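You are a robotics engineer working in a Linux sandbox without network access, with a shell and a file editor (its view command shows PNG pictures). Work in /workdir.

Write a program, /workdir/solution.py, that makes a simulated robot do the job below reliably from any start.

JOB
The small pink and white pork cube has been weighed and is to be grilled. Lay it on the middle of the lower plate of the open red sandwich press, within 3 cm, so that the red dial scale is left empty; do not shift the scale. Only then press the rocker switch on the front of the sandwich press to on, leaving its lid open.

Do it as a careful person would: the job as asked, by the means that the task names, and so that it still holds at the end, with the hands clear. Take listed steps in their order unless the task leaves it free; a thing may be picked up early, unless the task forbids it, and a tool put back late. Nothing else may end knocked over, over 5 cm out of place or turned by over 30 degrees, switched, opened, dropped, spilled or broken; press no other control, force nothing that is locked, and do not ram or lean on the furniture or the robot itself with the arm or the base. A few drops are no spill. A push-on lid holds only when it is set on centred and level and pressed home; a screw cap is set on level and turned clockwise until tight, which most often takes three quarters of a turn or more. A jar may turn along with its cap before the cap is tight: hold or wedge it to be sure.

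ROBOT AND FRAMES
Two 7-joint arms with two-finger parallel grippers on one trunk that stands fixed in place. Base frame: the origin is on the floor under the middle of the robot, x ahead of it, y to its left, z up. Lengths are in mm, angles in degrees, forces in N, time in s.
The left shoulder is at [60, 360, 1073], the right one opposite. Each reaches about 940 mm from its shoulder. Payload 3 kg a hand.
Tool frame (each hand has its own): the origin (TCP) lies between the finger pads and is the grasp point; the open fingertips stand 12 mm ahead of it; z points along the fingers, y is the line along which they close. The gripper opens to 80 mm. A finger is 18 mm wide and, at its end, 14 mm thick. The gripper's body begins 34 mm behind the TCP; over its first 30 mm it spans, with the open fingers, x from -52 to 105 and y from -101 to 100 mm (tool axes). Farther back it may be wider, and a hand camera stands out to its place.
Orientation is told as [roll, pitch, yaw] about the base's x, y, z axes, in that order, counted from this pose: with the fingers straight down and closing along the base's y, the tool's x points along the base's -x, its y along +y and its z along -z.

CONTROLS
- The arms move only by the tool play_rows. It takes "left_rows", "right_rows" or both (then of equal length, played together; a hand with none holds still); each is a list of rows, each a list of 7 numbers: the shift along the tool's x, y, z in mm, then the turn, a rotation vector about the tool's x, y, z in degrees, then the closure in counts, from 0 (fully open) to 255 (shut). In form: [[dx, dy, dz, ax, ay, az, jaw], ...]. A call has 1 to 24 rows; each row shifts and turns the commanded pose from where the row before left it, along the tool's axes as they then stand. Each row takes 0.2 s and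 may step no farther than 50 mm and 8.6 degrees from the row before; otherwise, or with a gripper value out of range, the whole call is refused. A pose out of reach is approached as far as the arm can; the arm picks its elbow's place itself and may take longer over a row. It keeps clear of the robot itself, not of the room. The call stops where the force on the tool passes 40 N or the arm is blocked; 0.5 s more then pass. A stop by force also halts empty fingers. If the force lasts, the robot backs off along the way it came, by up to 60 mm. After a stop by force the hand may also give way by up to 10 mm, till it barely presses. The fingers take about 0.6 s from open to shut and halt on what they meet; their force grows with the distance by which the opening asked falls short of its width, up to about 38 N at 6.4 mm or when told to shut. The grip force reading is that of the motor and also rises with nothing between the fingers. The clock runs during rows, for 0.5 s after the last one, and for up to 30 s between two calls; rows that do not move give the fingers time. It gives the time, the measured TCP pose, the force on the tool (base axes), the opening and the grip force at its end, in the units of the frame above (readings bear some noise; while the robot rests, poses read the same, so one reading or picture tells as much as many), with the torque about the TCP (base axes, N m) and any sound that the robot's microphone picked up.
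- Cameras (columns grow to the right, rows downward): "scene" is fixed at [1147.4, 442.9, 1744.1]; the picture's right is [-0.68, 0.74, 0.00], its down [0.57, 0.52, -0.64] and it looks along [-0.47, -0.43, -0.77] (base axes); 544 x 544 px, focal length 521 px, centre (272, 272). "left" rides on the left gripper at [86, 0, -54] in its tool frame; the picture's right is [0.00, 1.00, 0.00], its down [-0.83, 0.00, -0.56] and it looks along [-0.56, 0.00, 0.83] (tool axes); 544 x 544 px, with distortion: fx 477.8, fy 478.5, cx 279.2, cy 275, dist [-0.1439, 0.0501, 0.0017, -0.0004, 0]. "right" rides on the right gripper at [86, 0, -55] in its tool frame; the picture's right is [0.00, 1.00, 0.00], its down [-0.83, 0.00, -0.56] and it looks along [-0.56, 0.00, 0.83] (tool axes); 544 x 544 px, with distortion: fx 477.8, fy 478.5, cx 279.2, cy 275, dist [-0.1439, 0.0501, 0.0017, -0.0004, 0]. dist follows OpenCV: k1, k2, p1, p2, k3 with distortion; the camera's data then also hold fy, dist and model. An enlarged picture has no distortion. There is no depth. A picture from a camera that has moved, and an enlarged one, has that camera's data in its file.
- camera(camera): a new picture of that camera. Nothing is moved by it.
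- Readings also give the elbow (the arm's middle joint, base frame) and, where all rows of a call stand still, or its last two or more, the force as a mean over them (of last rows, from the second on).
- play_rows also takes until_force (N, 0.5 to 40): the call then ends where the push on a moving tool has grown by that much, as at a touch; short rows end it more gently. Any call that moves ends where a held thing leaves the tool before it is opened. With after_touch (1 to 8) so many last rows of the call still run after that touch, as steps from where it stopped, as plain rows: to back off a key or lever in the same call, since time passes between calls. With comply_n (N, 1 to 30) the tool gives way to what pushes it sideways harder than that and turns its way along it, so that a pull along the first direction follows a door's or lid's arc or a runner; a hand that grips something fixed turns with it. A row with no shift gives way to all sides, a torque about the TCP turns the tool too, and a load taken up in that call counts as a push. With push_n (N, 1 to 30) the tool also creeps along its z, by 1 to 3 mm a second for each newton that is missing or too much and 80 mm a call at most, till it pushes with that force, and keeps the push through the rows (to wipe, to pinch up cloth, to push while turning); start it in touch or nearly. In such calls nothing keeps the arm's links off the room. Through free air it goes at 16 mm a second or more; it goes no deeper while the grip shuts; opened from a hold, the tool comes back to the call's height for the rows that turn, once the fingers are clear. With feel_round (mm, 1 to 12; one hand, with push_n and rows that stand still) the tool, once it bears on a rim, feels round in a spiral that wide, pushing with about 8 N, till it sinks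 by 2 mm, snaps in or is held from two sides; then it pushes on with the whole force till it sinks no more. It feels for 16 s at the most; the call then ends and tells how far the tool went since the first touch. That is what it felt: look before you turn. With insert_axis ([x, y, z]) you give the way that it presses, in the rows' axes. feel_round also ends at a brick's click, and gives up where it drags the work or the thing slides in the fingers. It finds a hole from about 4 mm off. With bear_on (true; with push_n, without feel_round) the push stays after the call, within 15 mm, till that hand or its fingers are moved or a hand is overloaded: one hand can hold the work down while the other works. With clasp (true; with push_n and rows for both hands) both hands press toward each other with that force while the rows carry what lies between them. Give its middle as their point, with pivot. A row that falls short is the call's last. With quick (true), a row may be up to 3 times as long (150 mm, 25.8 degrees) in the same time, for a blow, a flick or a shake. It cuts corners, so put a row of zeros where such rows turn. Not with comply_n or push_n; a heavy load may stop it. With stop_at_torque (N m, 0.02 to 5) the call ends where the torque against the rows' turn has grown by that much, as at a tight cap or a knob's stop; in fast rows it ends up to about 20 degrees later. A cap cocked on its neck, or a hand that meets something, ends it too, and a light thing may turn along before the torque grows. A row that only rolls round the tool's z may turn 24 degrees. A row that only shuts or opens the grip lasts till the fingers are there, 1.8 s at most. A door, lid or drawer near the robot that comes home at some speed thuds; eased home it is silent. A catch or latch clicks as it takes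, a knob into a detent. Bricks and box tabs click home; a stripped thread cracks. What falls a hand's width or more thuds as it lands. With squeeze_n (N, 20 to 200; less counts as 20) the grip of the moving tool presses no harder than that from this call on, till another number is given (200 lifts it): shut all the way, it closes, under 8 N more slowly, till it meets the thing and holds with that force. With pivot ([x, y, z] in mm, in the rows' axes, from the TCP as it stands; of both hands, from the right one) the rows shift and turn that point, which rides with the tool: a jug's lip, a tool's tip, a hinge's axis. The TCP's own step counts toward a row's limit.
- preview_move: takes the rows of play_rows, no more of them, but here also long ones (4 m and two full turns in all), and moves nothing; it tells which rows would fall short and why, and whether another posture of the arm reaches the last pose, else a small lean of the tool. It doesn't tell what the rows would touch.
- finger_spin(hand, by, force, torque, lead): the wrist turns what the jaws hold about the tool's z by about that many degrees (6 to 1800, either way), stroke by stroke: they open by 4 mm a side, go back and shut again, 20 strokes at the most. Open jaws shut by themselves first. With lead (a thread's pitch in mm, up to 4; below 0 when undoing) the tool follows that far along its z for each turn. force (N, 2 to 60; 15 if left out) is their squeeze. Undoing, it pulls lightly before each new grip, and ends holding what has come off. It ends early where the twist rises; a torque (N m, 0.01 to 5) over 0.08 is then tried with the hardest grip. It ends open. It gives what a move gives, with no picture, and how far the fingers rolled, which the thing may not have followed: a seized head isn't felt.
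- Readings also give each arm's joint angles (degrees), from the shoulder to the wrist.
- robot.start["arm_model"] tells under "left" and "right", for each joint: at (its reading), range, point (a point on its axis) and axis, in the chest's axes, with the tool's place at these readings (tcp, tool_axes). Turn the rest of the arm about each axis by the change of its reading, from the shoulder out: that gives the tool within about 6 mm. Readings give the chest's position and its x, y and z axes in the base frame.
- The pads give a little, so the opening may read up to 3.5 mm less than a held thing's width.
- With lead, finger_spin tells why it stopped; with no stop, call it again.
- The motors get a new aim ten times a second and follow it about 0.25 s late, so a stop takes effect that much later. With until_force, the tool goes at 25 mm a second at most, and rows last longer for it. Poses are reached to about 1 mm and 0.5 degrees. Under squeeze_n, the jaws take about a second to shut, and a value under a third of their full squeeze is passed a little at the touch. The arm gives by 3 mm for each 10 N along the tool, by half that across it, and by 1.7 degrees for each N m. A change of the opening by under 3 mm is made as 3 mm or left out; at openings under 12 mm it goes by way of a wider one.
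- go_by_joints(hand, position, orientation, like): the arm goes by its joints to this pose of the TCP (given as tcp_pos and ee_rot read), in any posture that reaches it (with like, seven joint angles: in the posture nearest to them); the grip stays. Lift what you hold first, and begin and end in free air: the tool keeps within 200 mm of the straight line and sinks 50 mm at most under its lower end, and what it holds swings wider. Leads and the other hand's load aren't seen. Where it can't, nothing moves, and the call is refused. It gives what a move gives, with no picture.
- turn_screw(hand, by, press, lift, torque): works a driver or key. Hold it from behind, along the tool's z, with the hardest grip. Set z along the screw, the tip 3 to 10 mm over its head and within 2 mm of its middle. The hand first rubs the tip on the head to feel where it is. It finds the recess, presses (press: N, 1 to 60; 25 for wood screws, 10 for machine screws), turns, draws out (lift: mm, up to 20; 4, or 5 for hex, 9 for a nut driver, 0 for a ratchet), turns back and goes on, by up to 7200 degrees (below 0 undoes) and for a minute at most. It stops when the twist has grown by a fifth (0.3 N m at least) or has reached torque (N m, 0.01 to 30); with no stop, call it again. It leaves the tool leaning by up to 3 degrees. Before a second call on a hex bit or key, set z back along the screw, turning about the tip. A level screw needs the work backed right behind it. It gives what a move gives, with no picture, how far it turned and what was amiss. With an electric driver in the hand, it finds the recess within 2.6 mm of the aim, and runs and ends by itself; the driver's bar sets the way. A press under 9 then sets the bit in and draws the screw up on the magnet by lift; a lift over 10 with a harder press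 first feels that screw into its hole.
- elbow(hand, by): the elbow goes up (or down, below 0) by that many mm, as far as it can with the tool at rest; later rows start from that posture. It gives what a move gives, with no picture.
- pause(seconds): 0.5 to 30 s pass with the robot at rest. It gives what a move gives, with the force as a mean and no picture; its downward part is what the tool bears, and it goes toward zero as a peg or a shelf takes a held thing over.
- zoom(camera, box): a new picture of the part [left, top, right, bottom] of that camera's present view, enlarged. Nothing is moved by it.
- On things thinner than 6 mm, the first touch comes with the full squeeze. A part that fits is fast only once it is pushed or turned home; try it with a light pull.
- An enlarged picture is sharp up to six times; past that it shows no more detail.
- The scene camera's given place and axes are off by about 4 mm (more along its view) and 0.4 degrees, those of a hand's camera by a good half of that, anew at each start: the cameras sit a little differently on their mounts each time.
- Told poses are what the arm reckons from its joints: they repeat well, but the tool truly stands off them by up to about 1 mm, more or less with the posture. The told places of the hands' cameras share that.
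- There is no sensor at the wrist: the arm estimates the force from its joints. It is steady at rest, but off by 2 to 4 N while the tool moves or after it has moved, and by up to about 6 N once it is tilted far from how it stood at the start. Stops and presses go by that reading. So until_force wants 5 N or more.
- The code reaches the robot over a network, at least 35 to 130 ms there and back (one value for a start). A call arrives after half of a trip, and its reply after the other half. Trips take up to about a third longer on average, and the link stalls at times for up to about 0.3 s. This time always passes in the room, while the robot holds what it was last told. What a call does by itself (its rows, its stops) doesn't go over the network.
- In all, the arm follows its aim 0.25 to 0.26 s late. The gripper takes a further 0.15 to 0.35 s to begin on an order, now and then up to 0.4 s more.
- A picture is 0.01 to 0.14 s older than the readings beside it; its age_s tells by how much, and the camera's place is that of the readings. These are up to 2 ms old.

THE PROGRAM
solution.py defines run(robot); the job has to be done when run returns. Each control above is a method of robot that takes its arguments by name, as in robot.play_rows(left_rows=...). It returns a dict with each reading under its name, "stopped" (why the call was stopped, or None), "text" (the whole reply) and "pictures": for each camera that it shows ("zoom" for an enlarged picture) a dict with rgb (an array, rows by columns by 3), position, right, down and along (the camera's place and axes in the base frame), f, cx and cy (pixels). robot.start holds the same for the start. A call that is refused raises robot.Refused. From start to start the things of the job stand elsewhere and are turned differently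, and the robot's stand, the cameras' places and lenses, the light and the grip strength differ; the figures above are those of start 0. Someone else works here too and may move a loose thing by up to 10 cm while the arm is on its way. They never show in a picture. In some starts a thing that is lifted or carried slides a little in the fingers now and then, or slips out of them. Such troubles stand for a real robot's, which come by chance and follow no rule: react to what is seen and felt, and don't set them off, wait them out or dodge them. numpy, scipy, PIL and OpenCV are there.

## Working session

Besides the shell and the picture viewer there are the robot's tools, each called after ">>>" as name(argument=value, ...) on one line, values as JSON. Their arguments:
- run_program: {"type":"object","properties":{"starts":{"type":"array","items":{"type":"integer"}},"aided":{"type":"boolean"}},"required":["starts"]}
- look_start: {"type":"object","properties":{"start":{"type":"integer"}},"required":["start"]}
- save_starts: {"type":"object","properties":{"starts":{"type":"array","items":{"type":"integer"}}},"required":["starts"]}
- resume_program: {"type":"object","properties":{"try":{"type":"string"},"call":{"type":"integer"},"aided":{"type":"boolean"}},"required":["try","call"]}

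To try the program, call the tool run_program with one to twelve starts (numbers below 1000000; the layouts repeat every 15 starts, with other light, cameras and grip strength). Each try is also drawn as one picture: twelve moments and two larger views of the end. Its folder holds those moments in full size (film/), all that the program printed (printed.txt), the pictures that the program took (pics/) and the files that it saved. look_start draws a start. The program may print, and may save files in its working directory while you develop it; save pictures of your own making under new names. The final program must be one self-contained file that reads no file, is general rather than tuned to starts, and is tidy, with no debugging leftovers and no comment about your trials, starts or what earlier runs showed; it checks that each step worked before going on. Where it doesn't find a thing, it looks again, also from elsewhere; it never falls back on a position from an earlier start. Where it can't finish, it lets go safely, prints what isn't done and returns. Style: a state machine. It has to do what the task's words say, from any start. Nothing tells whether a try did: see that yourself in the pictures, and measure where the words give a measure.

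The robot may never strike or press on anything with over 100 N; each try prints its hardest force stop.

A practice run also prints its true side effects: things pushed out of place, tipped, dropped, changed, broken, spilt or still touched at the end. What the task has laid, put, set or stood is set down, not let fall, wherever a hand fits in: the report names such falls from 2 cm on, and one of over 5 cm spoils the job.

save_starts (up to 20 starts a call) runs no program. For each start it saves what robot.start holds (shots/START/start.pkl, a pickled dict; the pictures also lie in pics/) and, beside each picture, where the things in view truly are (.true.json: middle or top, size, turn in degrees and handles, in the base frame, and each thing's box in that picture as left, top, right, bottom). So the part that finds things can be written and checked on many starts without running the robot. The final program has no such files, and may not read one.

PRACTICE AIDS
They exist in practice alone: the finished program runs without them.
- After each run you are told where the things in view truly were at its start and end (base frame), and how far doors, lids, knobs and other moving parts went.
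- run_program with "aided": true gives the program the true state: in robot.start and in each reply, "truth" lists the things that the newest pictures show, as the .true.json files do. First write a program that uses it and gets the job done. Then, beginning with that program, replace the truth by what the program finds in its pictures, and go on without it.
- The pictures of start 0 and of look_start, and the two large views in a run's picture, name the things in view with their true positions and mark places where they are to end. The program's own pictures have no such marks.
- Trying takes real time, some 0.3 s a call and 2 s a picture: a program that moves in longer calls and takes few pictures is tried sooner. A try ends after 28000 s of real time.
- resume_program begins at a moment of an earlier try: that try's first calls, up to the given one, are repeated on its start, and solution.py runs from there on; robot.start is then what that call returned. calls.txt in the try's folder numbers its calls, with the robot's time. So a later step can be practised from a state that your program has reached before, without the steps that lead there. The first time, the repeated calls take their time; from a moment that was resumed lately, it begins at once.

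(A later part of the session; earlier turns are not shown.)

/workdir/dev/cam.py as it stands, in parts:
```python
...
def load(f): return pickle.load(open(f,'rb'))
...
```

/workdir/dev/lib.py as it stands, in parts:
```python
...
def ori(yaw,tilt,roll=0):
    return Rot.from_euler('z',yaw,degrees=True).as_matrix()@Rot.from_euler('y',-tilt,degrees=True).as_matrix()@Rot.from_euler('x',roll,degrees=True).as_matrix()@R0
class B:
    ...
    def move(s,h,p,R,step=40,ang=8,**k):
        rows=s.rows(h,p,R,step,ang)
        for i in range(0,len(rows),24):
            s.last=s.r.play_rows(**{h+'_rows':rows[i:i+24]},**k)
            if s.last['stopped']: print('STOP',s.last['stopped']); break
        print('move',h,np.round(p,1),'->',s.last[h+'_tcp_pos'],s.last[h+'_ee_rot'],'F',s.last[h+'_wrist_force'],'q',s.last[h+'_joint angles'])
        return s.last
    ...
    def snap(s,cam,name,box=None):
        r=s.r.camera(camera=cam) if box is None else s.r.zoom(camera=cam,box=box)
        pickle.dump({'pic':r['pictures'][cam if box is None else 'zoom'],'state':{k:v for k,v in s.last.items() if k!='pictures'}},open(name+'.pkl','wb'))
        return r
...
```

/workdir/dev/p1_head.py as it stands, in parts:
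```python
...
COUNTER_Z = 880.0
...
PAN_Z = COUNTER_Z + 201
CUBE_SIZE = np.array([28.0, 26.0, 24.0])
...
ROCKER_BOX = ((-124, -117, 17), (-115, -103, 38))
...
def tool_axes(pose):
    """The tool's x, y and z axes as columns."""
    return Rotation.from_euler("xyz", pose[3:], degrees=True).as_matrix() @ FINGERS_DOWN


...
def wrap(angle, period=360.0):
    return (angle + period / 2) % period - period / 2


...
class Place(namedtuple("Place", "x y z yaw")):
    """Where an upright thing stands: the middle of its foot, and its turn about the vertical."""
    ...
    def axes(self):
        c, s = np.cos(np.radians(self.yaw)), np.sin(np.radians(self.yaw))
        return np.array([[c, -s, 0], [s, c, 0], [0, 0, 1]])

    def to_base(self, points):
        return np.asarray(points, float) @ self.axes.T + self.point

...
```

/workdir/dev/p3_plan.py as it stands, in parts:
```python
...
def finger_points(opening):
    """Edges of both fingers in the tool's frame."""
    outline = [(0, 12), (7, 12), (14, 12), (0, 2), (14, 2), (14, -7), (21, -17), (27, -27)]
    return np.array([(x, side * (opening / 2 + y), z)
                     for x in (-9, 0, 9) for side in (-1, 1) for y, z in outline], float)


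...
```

View /workdir/dev/v.png

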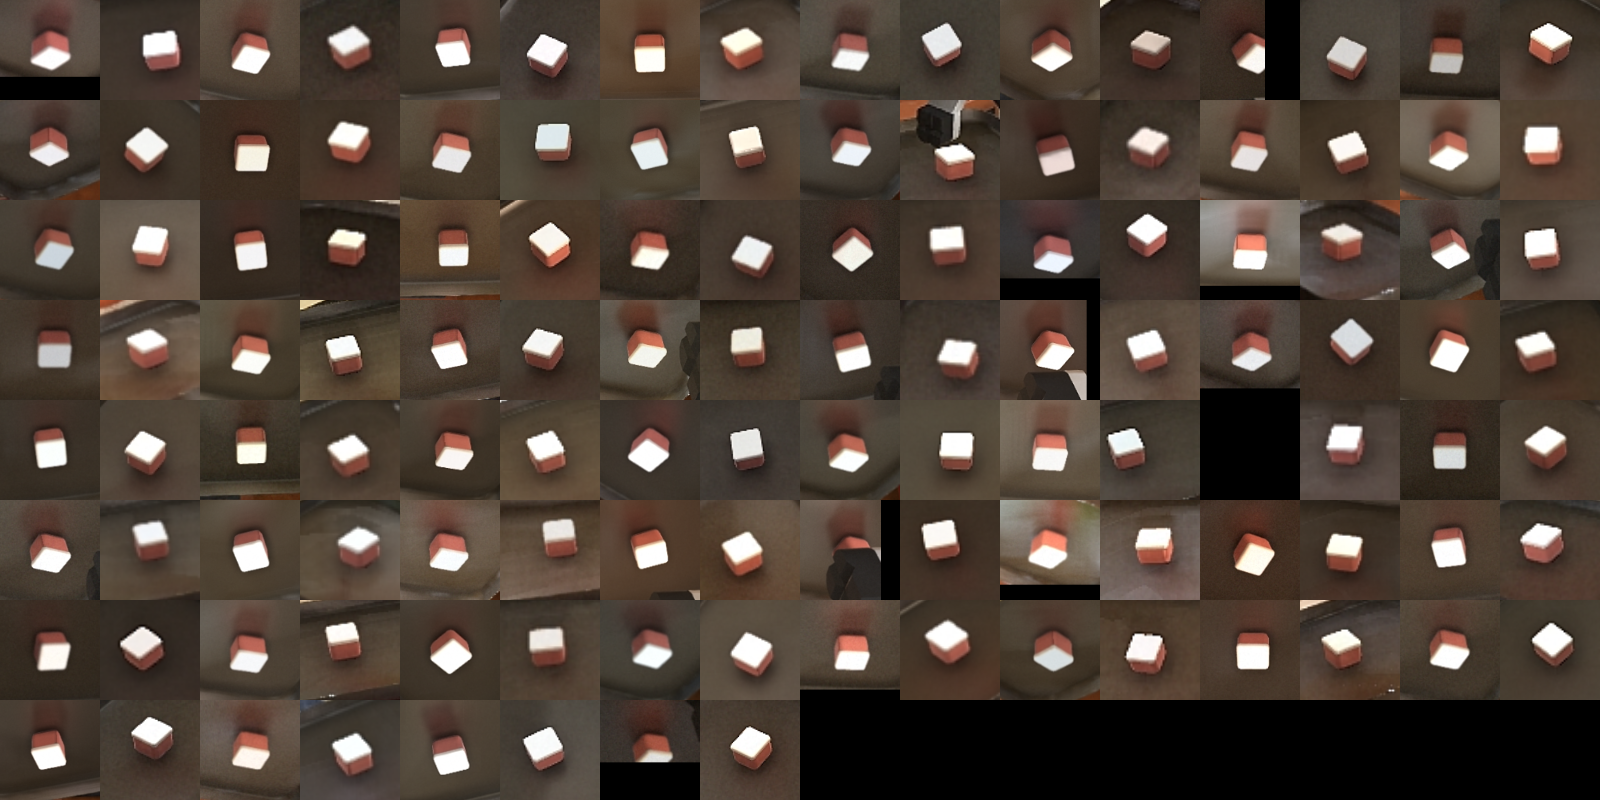

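```bash
cd /workdir; cat > dev/p2_see.py <<'E'


# ---------------------------------------------------------------------------------- seeing

def rounded_box(low, high, radius):
    """Points whose hull is a box with rounded edges."""
    low, high = np.array(low, float) + radius, np.array(high, float) - radius
    ways = np.array([way for way in product((0, 1), repeat=3) if any(way)], float)
    ways *= radius / np.linalg.norm(ways, axis=1, keepdims=True)
    return np.concatenate([np.where(np.array(corner) > 0, high, low) + ways * corner
                           for corner in product((-1, 1), repeat=3)])


def rounded_slab(half_x, half_y, radius, z):
    """The outline of a level rectangle with round corners."""
    return [(sx * (half_x - radius + radius * np.cos(a)), sy * (half_y - radius + radius * np.sin(a)), z)
            for sx, sy in product((-1, 1), repeat=2) for a in np.linspace(0, np.pi / 2, 4)]


# A shape is a list of convex parts: (points, is it red, the way it faces if it is one-sided).
# Later parts cover earlier ones, as they do when the thing is seen from above.
PRESS_SHAPE = [(rounded_box((-115, -150, 10), (115, 150, 48), 17), True, None),
               (rounded_box(*ROCKER_BOX, 1), True, None),
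               (rounded_box((-103, -138, 46), (103, 138, 57), 3), False, None)]
SCALE_SHAPE = [(np.array(rounded_slab(80, 65, 8, 8) + rounded_slab(70, 55, 8, 163)), True, None),
               (np.array(rounded_slab(66, 51, 8, 165)), False, None),
               (np.array([(70 * np.cos(a), -70, 88 + 70 * np.sin(a))
                          for a in np.linspace(0, 2 * np.pi, 17)]), False, (0, -1, 0)),
               (np.array(rounded_slab(94, 79, 22, 198) + rounded_slab(100, 85, 26, 213)), False, None)]
CUBE_POINTS = rounded_box((-13.5, -13.5, 0), (13.5, 13.5, 24), 2.5)


class View:
    """A picture without distortion, its camera, and maps of the colours that matter."""

    def __init__(self, picture, fingers=()):
        self.position = np.array(picture["position"], float)
        self.axes = np.array([picture["right"], picture["down"], picture["along"]], float)
        self.focal = np.array([picture["f"], picture.get("fy", picture["f"])], float)
        self.centre = np.array([picture["cx"], picture["cy"]], float) - 0.5
        rgb = np.ascontiguousarray(picture["rgb"], np.uint8)
        if picture.get("dist") is not None:
            lens = np.r_[np.c_[np.diag(self.focal), self.centre], [[0, 0, 1]]]
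            rgb = cv2.undistort(rgb, lens, np.array(picture["dist"], float))
        self.rgb = cv2.GaussianBlur(rgb.astype(np.float32), (0, 0), 0.7)
        self.free = np.ones(rgb.shape[:2], np.uint8)
        for points in fingers:
            self.hide(points)

        hue, saturation, value = cv2.split(cv2.cvtColor(self.rgb, cv2.COLOR_RGB2HSV))
        hue = wrap(hue)
        redness = np.minimum.reduce([(saturation - 0.52) / 0.08, (14 - np.abs(hue)) / 3, (value - 35) / 15])
        self.red = np.clip(redness, -1, 1)
        self.pink = (np.abs(hue - 2) < 16) & (saturation > 0.22) & (saturation < 0.7) & (value > 70)
        self.white = (saturation <= 0.25) & (value > 135)

    def depth(self, points):
        return (points - self.position) @ self.axes[2]

    def project(self, points):
        seen = (np.asarray(points) - self.position) @ self.axes.T
        return seen[..., :2] / np.maximum(seen[..., 2:], 5) * self.focal + self.centre

    def outline(self, points):
        return cv2.convexHull(self.project(points).astype(np.float32))[:, 0]

    def hide(self, points):
        """Leave out of every fit what a convex thing covers in this view."""
        cv2.fillConvexPoly(self.free, self.outline(points).round().astype(np.int32), 0)

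    def sample(self, image, pixels):
        pixels = pixels.astype(np.float32).reshape(1, -1, 2)
        return cv2.remap(image, pixels, None, cv2.INTER_LINEAR)[0]


def polish(score, place, mm, degrees):
    """The place near the given one with the highest score."""
    def moved(by):
        return Place(place.x + by[0] * mm, place.y + by[1] * mm, place.z, place.yaw + by[2] * degrees)

    best = minimize(lambda by: -score(moved(by)), np.zeros(3), method="Nelder-Mead",
                    options={"initial_simplex": np.r_[np.zeros((1, 3)), np.eye(3)], "xatol": 0.03,
                             "fatol": np.inf, "maxfev": 150})
    return moved(best.x)


class RedFit:
    """Lays the shape of a red appliance over the red in some views."""

    def __init__(self, shape, views, shrink=1):
        self.shape, self.views, self.shrink = shape, views, shrink
        self.maps = [cv2.resize(view.red * view.free, None, fx=1 / shrink, fy=1 / shrink,
                                interpolation=cv2.INTER_AREA) for view in views]

    def draw(self, place, view, size):
        """Where the thing would show red (255) and where it would show other colours (second plane)."""
        canvas = np.zeros((*size, 2), np.uint8)
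        for points, red, facing in self.shape:
            points = place.to_base(points)
            if facing is not None and (view.position - points[0]) @ place.axes @ facing < 0:
                continue
            corners = ((view.outline(points) + 0.5) / self.shrink - 0.5) * 16
            cv2.fillConvexPoly(canvas, corners.astype(np.int32), (255, 0) if red else (0, 255), shift=4)
        return canvas

    def tally(self, place):
        """How well the red agrees, and how much red there should be, in pixels."""
        agreement = area = 0.0
        for view, red in zip(self.views, self.maps):
            should_be_red, should_not = cv2.split(self.draw(place, view, red.shape))
            count = cv2.countNonZero(should_be_red)
            if count:
                agreement += cv2.mean(red, should_be_red)[0] * count
                agreement -= cv2.mean(np.maximum(red, 0), should_not)[0] * cv2.countNonZero(should_not)
                area += cv2.mean(np.abs(red), should_be_red)[0] * count
        return agreement * self.shrink ** 2, area * self.shrink ** 2

    def score(self, place):
        return self.tally(place)[0]


def fit_appliance(shape, views, guesses):
    """The place of a red appliance, sought from the guesses; None where it isn't clearly seen."""
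    coarse, fine = RedFit(shape, views, shrink=4), RedFit(shape, views)
    likely = sorted(guesses, key=coarse.score, reverse=True)[:8]
    place = max((polish(coarse.score, guess, 15, 8) for guess in likely), key=coarse.score)
    place = polish(fine.score, polish(fine.score, place, 5, 2), 2, 1)
    agreement, area = fine.tally(place)
    return place if area > 1500 and agreement > 0.55 * area else None


def counter_grid(step, yaws):
    return [Place(x, y, COUNTER_Z, yaw)
            for x in np.arange(560, 1010, step) for y in np.arange(-450, 460, step) for yaw in yaws]


def cube_outline_contrast(view, cube):
    """How sharply the colour changes across the cube's outline, at points along it that are in view."""
    corners = view.outline(cube.to_base(CUBE_POINTS))
    corners = np.r_[corners, corners[:1]]
    run = np.r_[0, np.cumsum(np.linalg.norm(np.diff(corners, axis=0), axis=1))]
    marks = np.linspace(0, run[-1], 72, endpoint=False)
    rim = np.c_[np.interp(marks, run, corners[:, 0]), np.interp(marks, run, corners[:, 1])]
    along = np.roll(rim, -1, axis=0) - np.roll(rim, 1, axis=0)
    outward = along[:, ::-1] * (1, -1) / np.linalg.norm(along, axis=1, keepdims=True)
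    outward *= np.sign(np.sum(outward * (rim - rim.mean(axis=0)))) * max(1.2, run[-1] / 90)
    change = view.sample(view.rgb, rim - outward) - view.sample(view.rgb, rim + outward)
    contrast = np.maximum(change[:, :2].max(axis=1), 0)
    return contrast[view.sample(view.free, rim + outward) > 0]


def fit_cube(view, guess, reach):
    """The cube within reach of a guess, and how sure that is, from 0 to 1."""
    def score(cube):
        return np.log1p(cube_outline_contrast(view, cube) / 15).sum()

    offsets = np.linspace(-reach, reach, 7)
    guesses = [Place(guess.x + dx, guess.y + dy, guess.z, yaw)
               for dx, dy, yaw in product(offsets, offsets, range(0, 90, 18))]
    likely = sorted(guesses, key=score, reverse=True)[:4]
    cube = max((polish(score, start, 2, 6) for start in likely), key=score)

    contrast = cube_outline_contrast(view, cube)
    inside = np.zeros_like(view.free)
    cv2.fillConvexPoly(inside, view.outline(cube.to_base(CUBE_POINTS)).round().astype(np.int32), 1)
    inside = (inside & view.free) > 0
    if len(contrast) < 45 or not inside.any():
        return cube, 0.0
    return cube, float(np.mean(np.clip(contrast / 30, 0, 1)) * (view.pink | view.white)[inside].mean())


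def cube_hints(view, spots, count):
    """Those of the spots where the view shows a small pink and white patch on another ground."""
    middles = spots + (0, 0, CUBE_SIZE[2] / 2)
    pixels, per_mm = view.project(middles), view.focal[0] / np.maximum(view.depth(middles), 50)
    limit = np.array(view.free.shape[::-1])

    def share(mask, outer, inner=0):
        total, sums, areas = cv2.integral(mask.astype(np.uint8) * view.free), [], []
        for half in (outer, inner):
            (x0, y0), (x1, y1) = (np.clip(pixels + sign * half * per_mm[:, None] + 0.5, 0, limit)
                                  .round().astype(int).T for sign in (-1, 1))
            sums.append(total[y1, x1] - total[y0, x1] - total[y1, x0] + total[y0, x0])
            areas.append((x1 - x0) * (y1 - y0))
        return (sums[0] - sums[1]) / np.maximum(areas[0] - areas[1], 1)

    either = view.pink | view.white
    pinkness = share(view.pink, 17) - share(view.pink, 34, 23)
    strength = share(either, 12) - share(either, 34, 23) + np.minimum(2 * pinkness, 0.5)
    strength[pinkness < 0.03] = 0
    hints = []
    while len(hints) < count and strength.max() > 0.55:
        hints.append(spots[strength.argmax()])
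        strength[np.linalg.norm(spots - hints[-1], axis=1) < 35] = 0
    return hints
E
cat > dev/ev2.py <<'E'
exec(open('dev/p1_head.py').read()+open('dev/p2_see.py').read()+open('dev/p3_plan.py').read())
import pickle,json,time,sys
def truth(s):
    t={x['name']:x for x in json.load(open(f'shots/{s}/pics/000_scene.true.json'))['things']}
    c=t['pork cube'];p=t['second sandwich press plate']
    return Place(*c['centre'][:2],PAN_Z,c['yaw']),Place(*p['top'][:2],COUNTER_Z,p['yaw']+90),Place(*c['centre'][:2],COUNTER_Z,c['yaw']+90)
def hv(st,h):
    pose=np.r_[st[h+'_tcp_pos'],st[h+'_ee_rot']]; F=finger_points(st[h+'_grip_width'])
    return View(st['pictures'][h],[F[F[:,1]*s>0]@tool_axes(pose).T+pose[:3] for s in (-1,1)])
def overlay(v,items):
    im=v.rgb[:,:,::-1].astype(np.uint8).copy()
    im[v.free==0]//=2
    for shape,pl in items:
        for pts,red,f in shape:
            cv2.polylines(im,[(v.outline(pl.to_base(pts))*16).astype(np.int32)],True,(0,255,0) if red else (255,255,0),1,cv2.LINE_AA,4)
    return im
if __name__=='__main__':
    ims=[]
    for s in (2,3,4,5):
        st=pickle.load(open(f'shots/{s}/start.pkl','rb')); cube,press,scale=truth(s)
        for v in (hv(st,'right'),hv(st,'left')):
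            ims.append(overlay(v,[(PRESS_SHAPE,press),(SCALE_SHAPE,scale),([(CUBE_POINTS,1,0)],cube)]))
        ims.append(cv2.cvtColor(((hv(st,'right').red+1)*127).astype(np.uint8),cv2.COLOR_GRAY2BGR))
    cv2.imwrite('dev/v.jpg',np.hstack([np.vstack(ims[i:i+3]) for i in range(0,12,3)]))
E
python3 dev/ev2.py
```

```text
(no output)
```

View /workdir/dev/v.jpg

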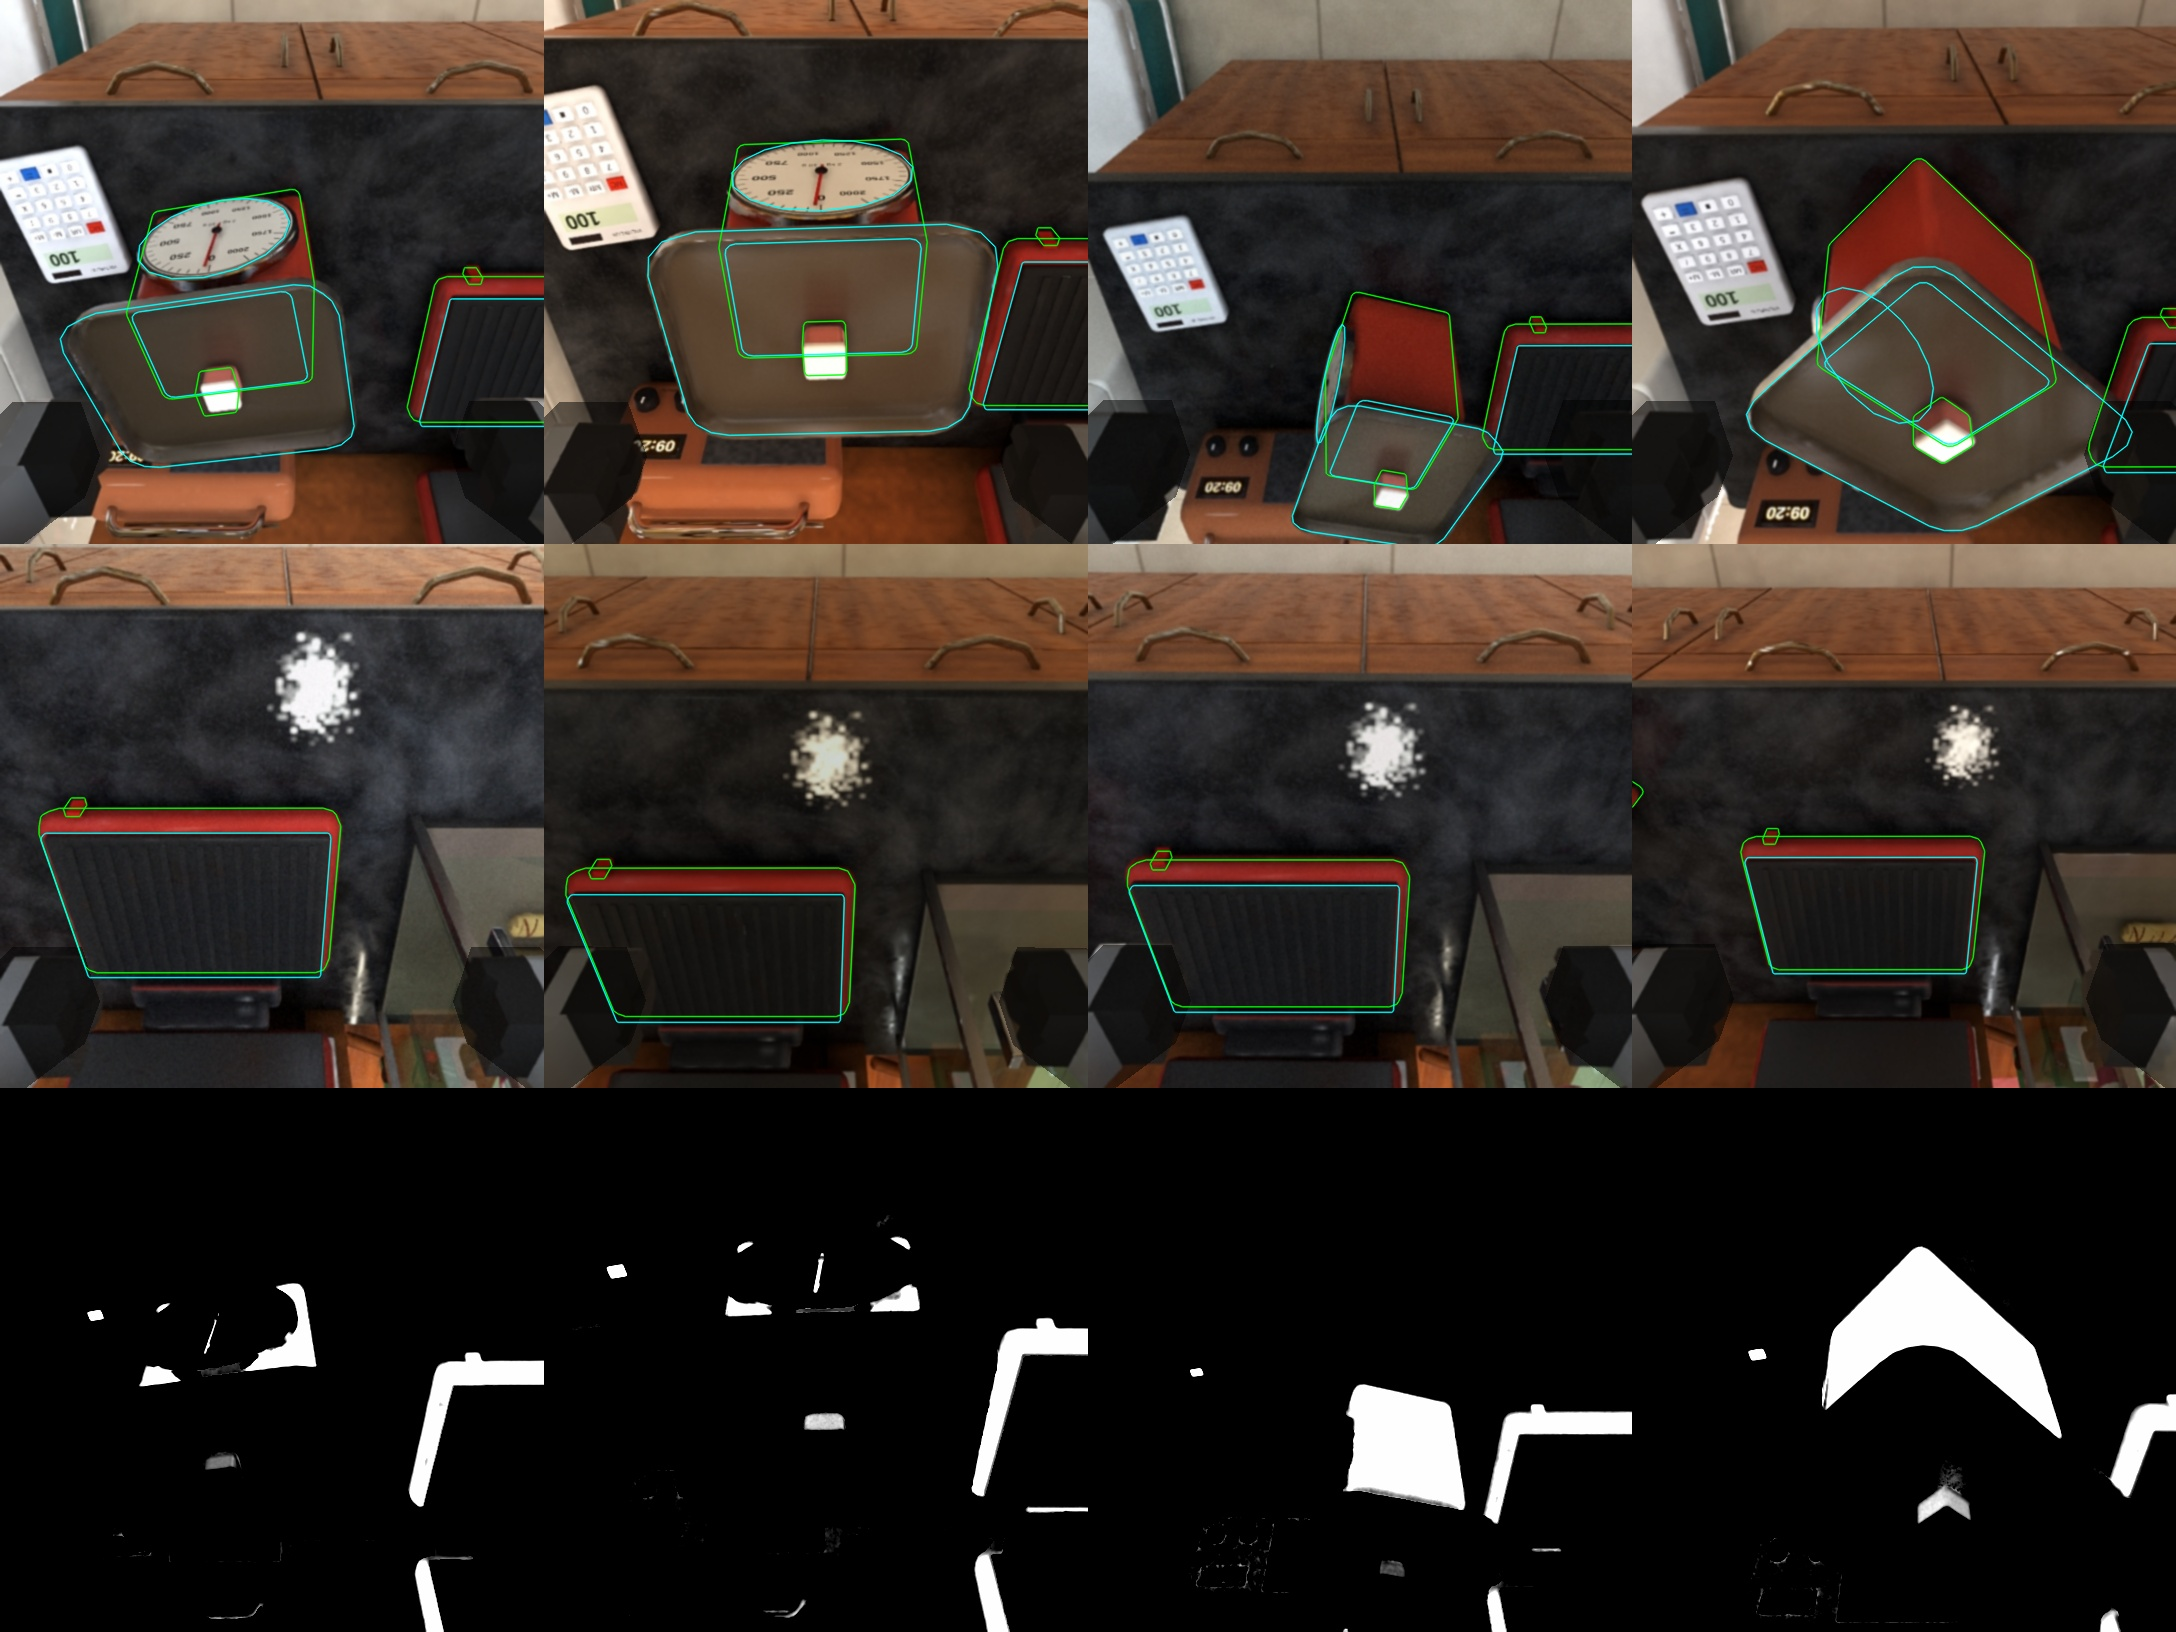

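```bash
cd /workdir; cat > dev/e3.py <<'E'
def run(robot):
    b=B(robot)
    b.move('right',[390,-330,1260],ori(15,18))
    b.move('left',[390,290,1260],ori(-33,18))
    b.snap('left','L'); b.snap('right','R')
E
cat dev/lib.py dev/e3.py > solution.py
```

```text
(no output)
```

>>> run_program(starts=[15,16,17,18,19,20,21,22,23,24,25,26], aided=true)

```text
start 15: the program ran to its end; ended at 4 s after 4 calls; force stops 0; side effects: none; picture: runs/006_start15/film.png
truly, at the start (base frame, mm): pork cube middle [844.0, -229.0, 1093.0], turned -36.0 degrees; second sandwich press plate top [889.0, 140.0, 938.0], turned -90.0 degrees; sandwich press switch middle [769.0, 30.0, 908.0], turned to -7.0 degrees (shut -7.0, open 7.0); dial scale middle [846.0, -231.0, 962.0], turned 54.0 degrees; scale pan middle [844.0, -229.0, 1080.0], slid to 0.2 (shut -3.0, open 24.0)
truly, at the end (base frame, mm): pork cube middle [844.0, -229.0, 1093.0], turned -36.0 degrees; second sandwich press plate top [889.0, 140.0, 938.0], turned -90.0 degrees; sandwich press switch middle [769.0, 30.0, 908.0], turned to -7.0 degrees (shut -7.0, open 7.0); dial scale middle [846.0, -231.0, 962.0], turned 54.0 degrees
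truly, parts that move: sandwich press switch turns from -7 (shut) to 7 (open) degrees: -7 at the start, -7 to -7 on the way, -7 at the end; scale pan slides from -3 (shut) to 24 (open) mm: 0.2 at the start, 0.2 to 0.2 on the way, 0.2 at the end
move right [ 390 -330 1260] -> [390.1, -330.0, 1259.4] [0.0, -17.9, 15.2] F [-1.1, 0.4, -0.8] q [8.0, -51.5, -2.9, 139.5, 0.6, 74.3, -9.4]
move left [ 390  290 1260] -> [390.4, 290.5, 1259.5] [0.2, -18.2, -33.2] F [0.5, 1.7, -0.1] q [13.8, -50.0, -3.7, 138.6, 3.9, 74.4, -22.7]

start 16: the program ran to its end; ended at 5 s after 4 calls; force stops 0; side effects: none; picture: runs/006_start16/film.png
truly, at the start (base frame, mm): pork cube middle [692.0, -161.0, 1093.0], turned -21.0 degrees; second sandwich press plate top [889.0, 140.0, 938.0], turned -90.0 degrees; sandwich press switch middle [769.0, 30.0, 908.0], turned to -7.0 degrees (shut -7.0, open 7.0); dial scale middle [694.0, -162.0, 962.0], turned 69.0 degrees; scale pan middle [692.0, -161.0, 1080.0], slid to 0.2 (shut -3.0, open 24.0); right cake case door middle [838.0, 520.0, 1060.0], slid to 0.0 (shut 0.0, open 240.0)
truly, at the end (base frame, mm): pork cube middle [692.0, -161.0, 1093.0], turned -21.0 degrees; second sandwich press plate top [889.0, 140.0, 938.0], turned -90.0 degrees; sandwich press switch middle [769.0, 30.0, 908.0], turned to -7.0 degrees (shut -7.0, open 7.0); dial scale middle [694.0, -162.0, 962.0], turned 69.0 degrees; scale pan middle [692.0, -161.0, 1080.0], slid to 0.2 (shut -3.0, open 24.0)
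truly, parts that move: sandwich press switch turns from -7 (shut) to 7 (open) degrees: -7 at the start, -7 to -7 on the way, -7 at the end; scale pan slides from -3 (shut) to 24 (open) mm: 0.2 at the start, 0.2 to 0.2 on the way, 0.2 at the end; right cake case door slides from 0 (shut) to 240 (open) mm: 0 at the start, 0 to 0 on the way, 0 at the end
move right [ 390 -330 1260] -> [390.7, -330.0, 1261.4] [0.1, -18.1, 15.1] F [-1.2, 0.6, 0.8] q [9.4, -51.5, -3.8, 139.3, -0.3, 74.3, -8.5]
move left [ 390  290 1260] -> [390.1, 290.1, 1260.1] [-0.2, -18.0, -32.9] F [-0.6, 0.5, -1.0] q [11.9, -49.7, -2.5, 138.2, 5.4, 75.0, -23.6]

start 17: the program ran to its end; ended at 4 s after 4 calls; force stops 0; side effects: none; picture: runs/006_start17/film.png
truly, at the start (base frame, mm): pork cube middle [701.0, -183.0, 1093.0], turned -170.0 degrees; second sandwich press plate top [839.0, 190.0, 938.0], turned -90.0 degrees; sandwich press switch middle [719.0, 80.0, 908.0], turned to -7.0 degrees (shut -7.0, open 7.0); dial scale middle [699.0, -183.0, 962.0], turned -80.0 degrees; scale pan middle [701.0, -183.0, 1080.0], slid to 0.2 (shut -3.0, open 24.0); right cake case door middle [788.0, 570.0, 1060.0], slid to 0.0 (shut 0.0, open 240.0); sandwich press middle [856.0, 190.0, 914.0], turned -90.0 degrees; sandwich press plate middle [1019.0, 190.0, 1086.0], turned to 100.0 degrees (shut 0.0, open 100.0)
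truly, at the end (base frame, mm): pork cube middle [701.0, -183.0, 1093.0], turned -170.0 degrees; second sandwich press plate top [839.0, 190.0, 938.0], turned -90.0 degrees; sandwich press switch middle [719.0, 80.0, 908.0], turned to -7.0 degrees (shut -7.0, open 7.0); dial scale middle [699.0, -183.0, 962.0], turned -80.0 degrees; scale pan middle [701.0, -183.0, 1080.0], slid to 0.2 (shut -3.0, open 24.0)
truly, parts that move: sandwich press switch turns from -7 (shut) to 7 (open) degrees: -7 at the start, -7 to -7 on the way, -7 at the end; scale pan slides from -3 (shut) to 24 (open) mm: 0.2 at the start, 0.2 to 0.2 on the way, 0.2 at the end; right cake case door slides from 0 (shut) to 240 (open) mm: 0 at the start, 0 to 0 on the way, 0 at the end; sandwich press plate turns from 0 (shut) to 100 (open) degrees: 100 at the start, 100 to 100 on the way, 100 at the end
move right [ 390 -330 1260] -> [389.5, -330.1, 1259.2] [-0.1, -18.3, 15.0] F [0.2, -1.8, 0.8] q [9.0, -51.9, -3.5, 139.9, -0.2, 73.9, -8.5]
move left [ 390  290 1260] -> [391.3, 291.1, 1259.7] [0.1, -18.0, -32.9] F [-0.1, 0.8, 1.4] q [11.4, -49.6, -2.3, 138.3, 5.4, 74.7, -23.9]

start 18: the program ran to its end; ended at 4 s after 4 calls; force stops 0; side effects: none; picture: runs/006_start18/film.png
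truly, at the start (base frame, mm): pork cube middle [746.0, -190.0, 1093.0], turned -178.0 degrees; second sandwich press plate top [889.0, 140.0, 938.0], turned -90.0 degrees; sandwich press switch middle [769.0, 30.0, 908.0], turned to -7.0 degrees (shut -7.0, open 7.0); dial scale middle [743.0, -190.0, 962.0], turned -88.0 degrees; scale pan middle [746.0, -190.0, 1080.0], slid to 0.2 (shut -3.0, open 24.0); right cake case door middle [838.0, 520.0, 1060.0], slid to 0.0 (shut 0.0, open 240.0)
truly, at the end (base frame, mm): pork cube middle [746.0, -190.0, 1093.0], turned -178.0 degrees; second sandwich press plate top [889.0, 140.0, 938.0], turned -90.0 degrees; sandwich press switch middle [769.0, 30.0, 908.0], turned to -7.0 degrees (shut -7.0, open 7.0); dial scale middle [743.0, -190.0, 962.0], turned -88.0 degrees; scale pan middle [746.0, -190.0, 1080.0], slid to 0.2 (shut -3.0, open 24.0)
truly, parts that move: sandwich press switch turns from -7 (shut) to 7 (open) degrees: -7 at the start, -7 to -7 on the way, -7 at the end; scale pan slides from -3 (shut) to 24 (open) mm: 0.2 at the start, 0.2 to 0.2 on the way, 0.2 at the end; right cake case door slides from 0 (shut) to 240 (open) mm: 0 at the start, 0 to 0 on the way, 0 at the end
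move right [ 390 -330 1260] -> [390.3, -329.9, 1259.1] [0.1, -18.1, 15.1] F [-0.6, 0.4, 1.6] q [10.0, -51.9, -4.2, 139.7, -0.7, 74.1, -8.2]
move left [ 390  290 1260] -> [390.4, 288.9, 1259.7] [0.2, -18.2, -33.2] F [-0.7, 0.1, -0.1] q [16.0, -50.1, -4.9, 138.5, 2.6, 74.3, -21.2]

start 19: the program ran to its end; ended at 5 s after 4 calls; force stops 0; side effects: none; picture: runs/006_start19/film.png
truly, at the start (base frame, mm): pork cube middle [826.0, -110.0, 1093.0], turned -106.0 degrees; second sandwich press plate top [889.0, 190.0, 938.0], turned -90.0 degrees; sandwich press switch middle [769.0, 80.0, 908.0], turned to -7.0 degrees (shut -7.0, open 7.0); dial scale middle [825.0, -112.0, 962.0], turned -16.0 degrees; right cake case door middle [838.0, 570.0, 1060.0], slid to 0.0 (shut 0.0, open 240.0); scale pan middle [826.0, -110.0, 1080.0], slid to 0.2 (shut -3.0, open 24.0)
truly, at the end (base frame, mm): pork cube middle [826.0, -110.0, 1093.0], turned -106.0 degrees; second sandwich press plate top [889.0, 190.0, 938.0], turned -90.0 degrees; sandwich press switch middle [769.0, 80.0, 908.0], turned to -7.0 degrees (shut -7.0, open 7.0); dial scale middle [825.0, -112.0, 962.0], turned -16.0 degrees
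truly, parts that move: sandwich press switch turns from -7 (shut) to 7 (open) degrees: -7 at the start, -7 to -7 on the way, -7 at the end; right cake case door slides from 0 (shut) to 240 (open) mm: 0 at the start, 0 to 0 on the way, 0 at the end; scale pan slides from -3 (shut) to 24 (open) mm: 0.2 at the start, 0.2 to 0.2 on the way, 0.2 at the end
move right [ 390 -330 1260] -> [390.1, -330.1, 1260.3] [-0.3, -18.1, 15.2] F [-1.1, -1.7, -2.0] q [9.5, -51.8, -3.8, 139.5, -0.6, 74.2, -8.4]
move left [ 390  290 1260] -> [390.9, 289.2, 1259.8] [-0.1, -18.2, -33.1] F [-0.8, 1.2, -0.8] q [12.3, -49.7, -2.7, 138.5, 5.2, 74.5, -23.5]

start 20: the program ran to its end; ended at 5 s after 4 calls; force stops 0; side effects: none; picture: runs/006_start20/film.png
truly, at the start (base frame, mm): pork cube middle [657.0, -267.0, 1093.0], turned -44.0 degrees; second sandwich press plate top [839.0, 90.0, 938.0], turned -90.0 degrees; sandwich press switch middle [719.0, -20.0, 908.0], turned to -7.0 degrees (shut -7.0, open 7.0); dial scale middle [659.0, -269.0, 962.0], turned 47.0 degrees; scale pan middle [657.0, -267.0, 1080.0], slid to 0.2 (shut -3.0, open 24.0); right cake case door middle [788.0, 470.0, 1060.0], slid to 0.0 (shut 0.0, open 240.0); steamed cake middle [905.0, 400.0, 1070.0], turned -90.0 degrees; calculator middle [660.0, -470.0, 890.0], turned -80.0 degrees
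truly, at the end (base frame, mm): pork cube middle [657.0, -267.0, 1093.0], turned -44.0 degrees; second sandwich press plate top [839.0, 90.0, 938.0], turned -90.0 degrees; sandwich press switch middle [719.0, -20.0, 908.0], turned to -7.0 degrees (shut -7.0, open 7.0); dial scale middle [659.0, -269.0, 962.0], turned 47.0 degrees; scale pan middle [657.0, -267.0, 1080.0], slid to 0.2 (shut -3.0, open 24.0)
truly, parts that move: sandwich press switch turns from -7 (shut) to 7 (open) degrees: -7 at the start, -7 to -7 on the way, -7 at the end; scale pan slides from -3 (shut) to 24 (open) mm: 0.2 at the start, 0.2 to 0.2 on the way, 0.2 at the end; right cake case door slides from 0 (shut) to 240 (open) mm: 0 at the start, 0 to 0 on the way, 0 at the end
move right [ 390 -330 1260] -> [390.8, -329.3, 1260.5] [-0.2, -18.0, 15.0] F [-1.9, 0.2, 0.7] q [7.1, -51.4, -2.2, 139.4, 1.0, 74.2, -9.6]
move left [ 390  290 1260] -> [391.0, 288.9, 1259.8] [0.1, -18.1, -32.8] F [-0.2, 0.6, -0.6] q [11.2, -49.7, -1.9, 138.4, 5.6, 74.6, -23.7]

start 21: the program ran to its end; ended at 5 s after 4 calls; force stops 0; side effects: none; picture: runs/006_start21/film.png
truly, at the start (base frame, mm): pork cube middle [777.0, -84.0, 1093.0], turned 64.0 degrees; second sandwich press plate top [839.0, 190.0, 938.0], turned -90.0 degrees; sandwich press switch middle [719.0, 80.0, 908.0], turned to -7.0 degrees (shut -7.0, open 7.0); dial scale middle [778.0, -82.0, 962.0], turned 154.0 degrees; scale pan middle [777.0, -84.0, 1080.0], slid to 0.2 (shut -3.0, open 24.0); right cake case door middle [788.0, 570.0, 1060.0], slid to 0.0 (shut 0.0, open 240.0)
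truly, at the end (base frame, mm): pork cube middle [777.0, -84.0, 1093.0], turned 64.0 degrees; second sandwich press plate top [839.0, 190.0, 938.0], turned -90.0 degrees; sandwich press switch middle [719.0, 80.0, 908.0], turned to -7.0 degrees (shut -7.0, open 7.0); dial scale middle [778.0, -82.0, 962.0], turned 154.0 degrees
truly, parts that move: sandwich press switch turns from -7 (shut) to 7 (open) degrees: -7 at the start, -7 to -7 on the way, -7 at the end; scale pan slides from -3 (shut) to 24 (open) mm: 0.2 at the start, 0.2 to 0.2 on the way, 0.2 at the end; right cake case door slides from 0 (shut) to 240 (open) mm: 0 at the start, 0 to 0 on the way, 0 at the end
move right [ 390 -330 1260] -> [391.1, -329.4, 1260.2] [-0.2, -18.1, 14.9] F [-0.3, -1.5, -0.3] q [14.2, -51.9, -6.6, 139.4, -3.7, 74.3, -5.0]
move left [ 390  290 1260] -> [390.3, 290.0, 1259.7] [0.1, -18.0, -32.9] F [-1.2, 2.0, -0.3] q [11.5, -49.8, -2.2, 138.4, 5.4, 74.7, -23.7]

start 22: the program ran to its end; ended at 4 s after 4 calls; force stops 0; side effects: none; picture: runs/006_start22/film.png
truly, at the start (base frame, mm): pork cube middle [824.0, -159.0, 1093.0], turned -96.0 degrees; second sandwich press plate top [839.0, 140.0, 938.0], turned -90.0 degrees; sandwich press switch middle [719.0, 30.0, 908.0], turned to -7.0 degrees (shut -7.0, open 7.0); dial scale middle [824.0, -162.0, 962.0], turned -6.0 degrees; scale pan middle [824.0, -159.0, 1080.0], slid to 0.2 (shut -3.0, open 24.0)
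truly, at the end (base frame, mm): pork cube middle [824.0, -159.0, 1093.0], turned -96.0 degrees; second sandwich press plate top [839.0, 140.0, 938.0], turned -90.0 degrees; sandwich press switch middle [719.0, 30.0, 908.0], turned to -7.0 degrees (shut -7.0, open 7.0); dial scale middle [824.0, -162.0, 962.0], turned -6.0 degrees
truly, parts that move: sandwich press switch turns from -7 (shut) to 7 (open) degrees: -7 at the start, -7 to -7 on the way, -7 at the end; scale pan slides from -3 (shut) to 24 (open) mm: 0.2 at the start, 0.2 to 0.2 on the way, 0.2 at the end
move right [ 390 -330 1260] -> [389.4, -330.0, 1260.0] [0.1, -18.1, 14.9] F [0.8, -2.1, -0.2] q [12.8, -52.1, -5.8, 139.6, -2.6, 74.3, -6.1]
move left [ 390  290 1260] -> [390.2, 289.2, 1259.2] [0.1, -18.0, -33.2] F [0.0, -0.7, 0.6] q [18.4, -50.3, -6.4, 138.5, 0.9, 74.5, -19.7]

start 23: the program ran to its end; ended at 5 s after 4 calls; force stops 0; side effects: none; picture: runs/006_start23/film.png
truly, at the start (base frame, mm): pork cube middle [844.0, -187.0, 1093.0], turned -137.0 degrees; second sandwich press plate top [889.0, 140.0, 938.0], turned -90.0 degrees; sandwich press switch middle [769.0, 30.0, 908.0], turned to -7.0 degrees (shut -7.0, open 7.0); dial scale middle [842.0, -189.0, 962.0], turned -47.0 degrees; scale pan middle [844.0, -187.0, 1080.0], slid to 0.2 (shut -3.0, open 24.0); calculator middle [710.0, -420.0, 890.0], turned -80.0 degrees
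truly, at the end (base frame, mm): pork cube middle [844.0, -187.0, 1093.0], turned -137.0 degrees; second sandwich press plate top [889.0, 140.0, 938.0], turned -90.0 degrees; sandwich press switch middle [769.0, 30.0, 908.0], turned to -7.0 degrees (shut -7.0, open 7.0); dial scale middle [842.0, -189.0, 962.0], turned -47.0 degrees
truly, parts that move: sandwich press switch turns from -7 (shut) to 7 (open) degrees: -7 at the start, -7 to -7 on the way, -7 at the end; scale pan slides from -3 (shut) to 24 (open) mm: 0.2 at the start, 0.2 to 0.2 on the way, 0.2 at the end
move right [ 390 -330 1260] -> [390.8, -329.9, 1260.0] [0.3, -18.0, 15.1] F [-0.5, 1.5, -2.6] q [6.4, -51.4, -2.0, 139.4, 1.9, 74.3, -10.5]
move left [ 390  290 1260] -> [390.4, 289.5, 1260.5] [-0.1, -18.0, -33.1] F [0.2, 0.3, -1.9] q [19.0, -50.1, -6.9, 138.3, 0.7, 74.6, -19.4]

start 24: the program ran to its end; ended at 4 s after 4 calls; force stops 0; side effects: none; picture: runs/006_start24/film.png
truly, at the start (base frame, mm): pork cube middle [638.0, -159.0, 1093.0], turned -90.0 degrees; second sandwich press plate top [839.0, 190.0, 938.0], turned -90.0 degrees; sandwich press switch middle [719.0, 80.0, 908.0], turned to -7.0 degrees (shut -7.0, open 7.0); dial scale middle [638.0, -162.0, 962.0], turned 0.0 degrees; scale pan middle [638.0, -159.0, 1080.0], slid to 0.2 (shut -3.0, open 24.0)
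truly, at the end (base frame, mm): pork cube middle [638.0, -159.0, 1093.0], turned -90.0 degrees; second sandwich press plate top [839.0, 190.0, 938.0], turned -90.0 degrees; sandwich press switch middle [719.0, 80.0, 908.0], turned to -7.0 degrees (shut -7.0, open 7.0); dial scale middle [638.0, -162.0, 962.0], turned 0.0 degrees; scale pan middle [638.0, -159.0, 1080.0], slid to 0.2 (shut -3.0, open 24.0)
truly, parts that move: sandwich press switch turns from -7 (shut) to 7 (open) degrees: -7 at the start, -7 to -7 on the way, -7 at the end; scale pan slides from -3 (shut) to 24 (open) mm: 0.2 at the start, 0.2 to 0.2 on the way, 0.2 at the end
move right [ 390 -330 1260] -> [389.9, -329.4, 1259.7] [0.0, -18.2, 15.4] F [-0.9, -2.6, -1.0] q [12.2, -52.1, -5.4, 139.7, -2.1, 74.1, -7.0]
move left [ 390  290 1260] -> [389.9, 288.9, 1259.7] [0.1, -18.1, -33.2] F [-0.5, -0.3, 0.2] q [16.5, -50.1, -5.2, 138.5, 2.3, 74.5, -20.9]

start 25: the program ran to its end; ended at 4 s after 4 calls; force stops 0; side effects: none; picture: runs/006_start25/film.png
truly, at the start (base frame, mm): pork cube middle [738.0, -133.0, 1093.0], turned -109.0 degrees; second sandwich press plate top [839.0, 140.0, 938.0], turned -90.0 degrees; sandwich press switch middle [719.0, 30.0, 908.0], turned to -7.0 degrees (shut -7.0, open 7.0); dial scale middle [737.0, -136.0, 962.0], turned -19.0 degrees; scale pan middle [738.0, -133.0, 1080.0], slid to 0.2 (shut -3.0, open 24.0); right cake case door middle [788.0, 520.0, 1060.0], slid to 0.0 (shut 0.0, open 240.0)
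truly, at the end (base frame, mm): pork cube middle [738.0, -133.0, 1093.0], turned -109.0 degrees; second sandwich press plate top [839.0, 140.0, 938.0], turned -90.0 degrees; sandwich press switch middle [719.0, 30.0, 908.0], turned to -7.0 degrees (shut -7.0, open 7.0); dial scale middle [737.0, -136.0, 962.0], turned -19.0 degrees; scale pan middle [738.0, -133.0, 1080.0], slid to 0.2 (shut -3.0, open 24.0)
truly, parts that move: sandwich press switch turns from -7 (shut) to 7 (open) degrees: -7 at the start, -7 to -7 on the way, -7 at the end; scale pan slides from -3 (shut) to 24 (open) mm: 0.2 at the start, 0.2 to 0.2 on the way, 0.2 at the end; right cake case door slides from 0 (shut) to 240 (open) mm: 0 at the start, 0 to 0 on the way, 0 at the end
move right [ 390 -330 1260] -> [390.3, -330.4, 1259.8] [0.0, -17.9, 15.1] F [1.6, 0.4, -1.3] q [13.8, -51.9, -6.5, 139.4, -3.3, 74.4, -5.7]
move left [ 390  290 1260] -> [389.6, 290.0, 1260.4] [0.2, -18.0, -33.1] F [-0.2, -0.3, -0.3] q [14.2, -50.0, -3.8, 138.4, 3.6, 74.7, -22.2]

start 26: the program ran to its end; ended at 5 s after 4 calls; force stops 0; side effects: none; picture: runs/006_start26/film.png
truly, at the start (base frame, mm): pork cube middle [639.0, -207.0, 1093.0], turned -163.0 degrees; second sandwich press plate top [839.0, 140.0, 938.0], turned -90.0 degrees; sandwich press switch middle [719.0, 30.0, 908.0], turned to -7.0 degrees (shut -7.0, open 7.0); dial scale middle [637.0, -208.0, 962.0], turned -73.0 degrees; scale pan middle [639.0, -207.0, 1080.0], slid to 0.2 (shut -3.0, open 24.0); right cake case door middle [788.0, 520.0, 1060.0], slid to 0.0 (shut 0.0, open 240.0); steamed cake middle [905.0, 450.0, 1070.0], turned -90.0 degrees; steamed cake middle [905.0, 510.0, 1070.0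], turned -90.0 degrees; sandwich press middle [856.0, 140.0, 914.0], turned -90.0 degrees; steamed cake middle [975.0, 450.0, 1070.0], turned -90.0 degrees; sandwich press plate middle [1019.0, 140.0, 1086.0], turned to 100.0 degrees (shut 0.0, open 100.0); calculator middle [660.0, -420.0, 890.0], turned -80.0 degrees
truly, at the end (base frame, mm): pork cube middle [639.0, -207.0, 1093.0], turned -163.0 degrees; second sandwich press plate top [839.0, 140.0, 938.0], turned -90.0 degrees; sandwich press switch middle [719.0, 30.0, 908.0], turned to -7.0 degrees (shut -7.0, open 7.0); dial scale middle [637.0, -208.0, 962.0], turned -73.0 degrees; scale pan middle [639.0, -207.0, 1080.0], slid to 0.2 (shut -3.0, open 24.0)
truly, parts that move: sandwich press switch turns from -7 (shut) to 7 (open) degrees: -7 at the start, -7 to -7 on the way, -7 at the end; scale pan slides from -3 (shut) to 24 (open) mm: 0.2 at the start, 0.2 to 0.2 on the way, 0.2 at the end; right cake case door slides from 0 (shut) to 240 (open) mm: 0 at the start, 0 to 0 on the way, 0 at the end; sandwich press plate turns from 0 (shut) to 100 (open) degrees: 100 at the start, 100 to 100 on the way, 100 at the end
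move right [ 390 -330 1260] -> [390.9, -329.7, 1260.7] [0.0, -18.0, 14.9] F [-1.8, -0.6, 0.0] q [8.2, -51.5, -3.0, 139.4, 0.4, 74.3, -9.0]
move left [ 390  290 1260] -> [389.3, 290.2, 1259.4] [0.1, -17.9, -33.0] F [0.1, 0.0, -0.2] q [11.8, -49.9, -2.3, 138.5, 5.2, 74.9, -23.6]
```

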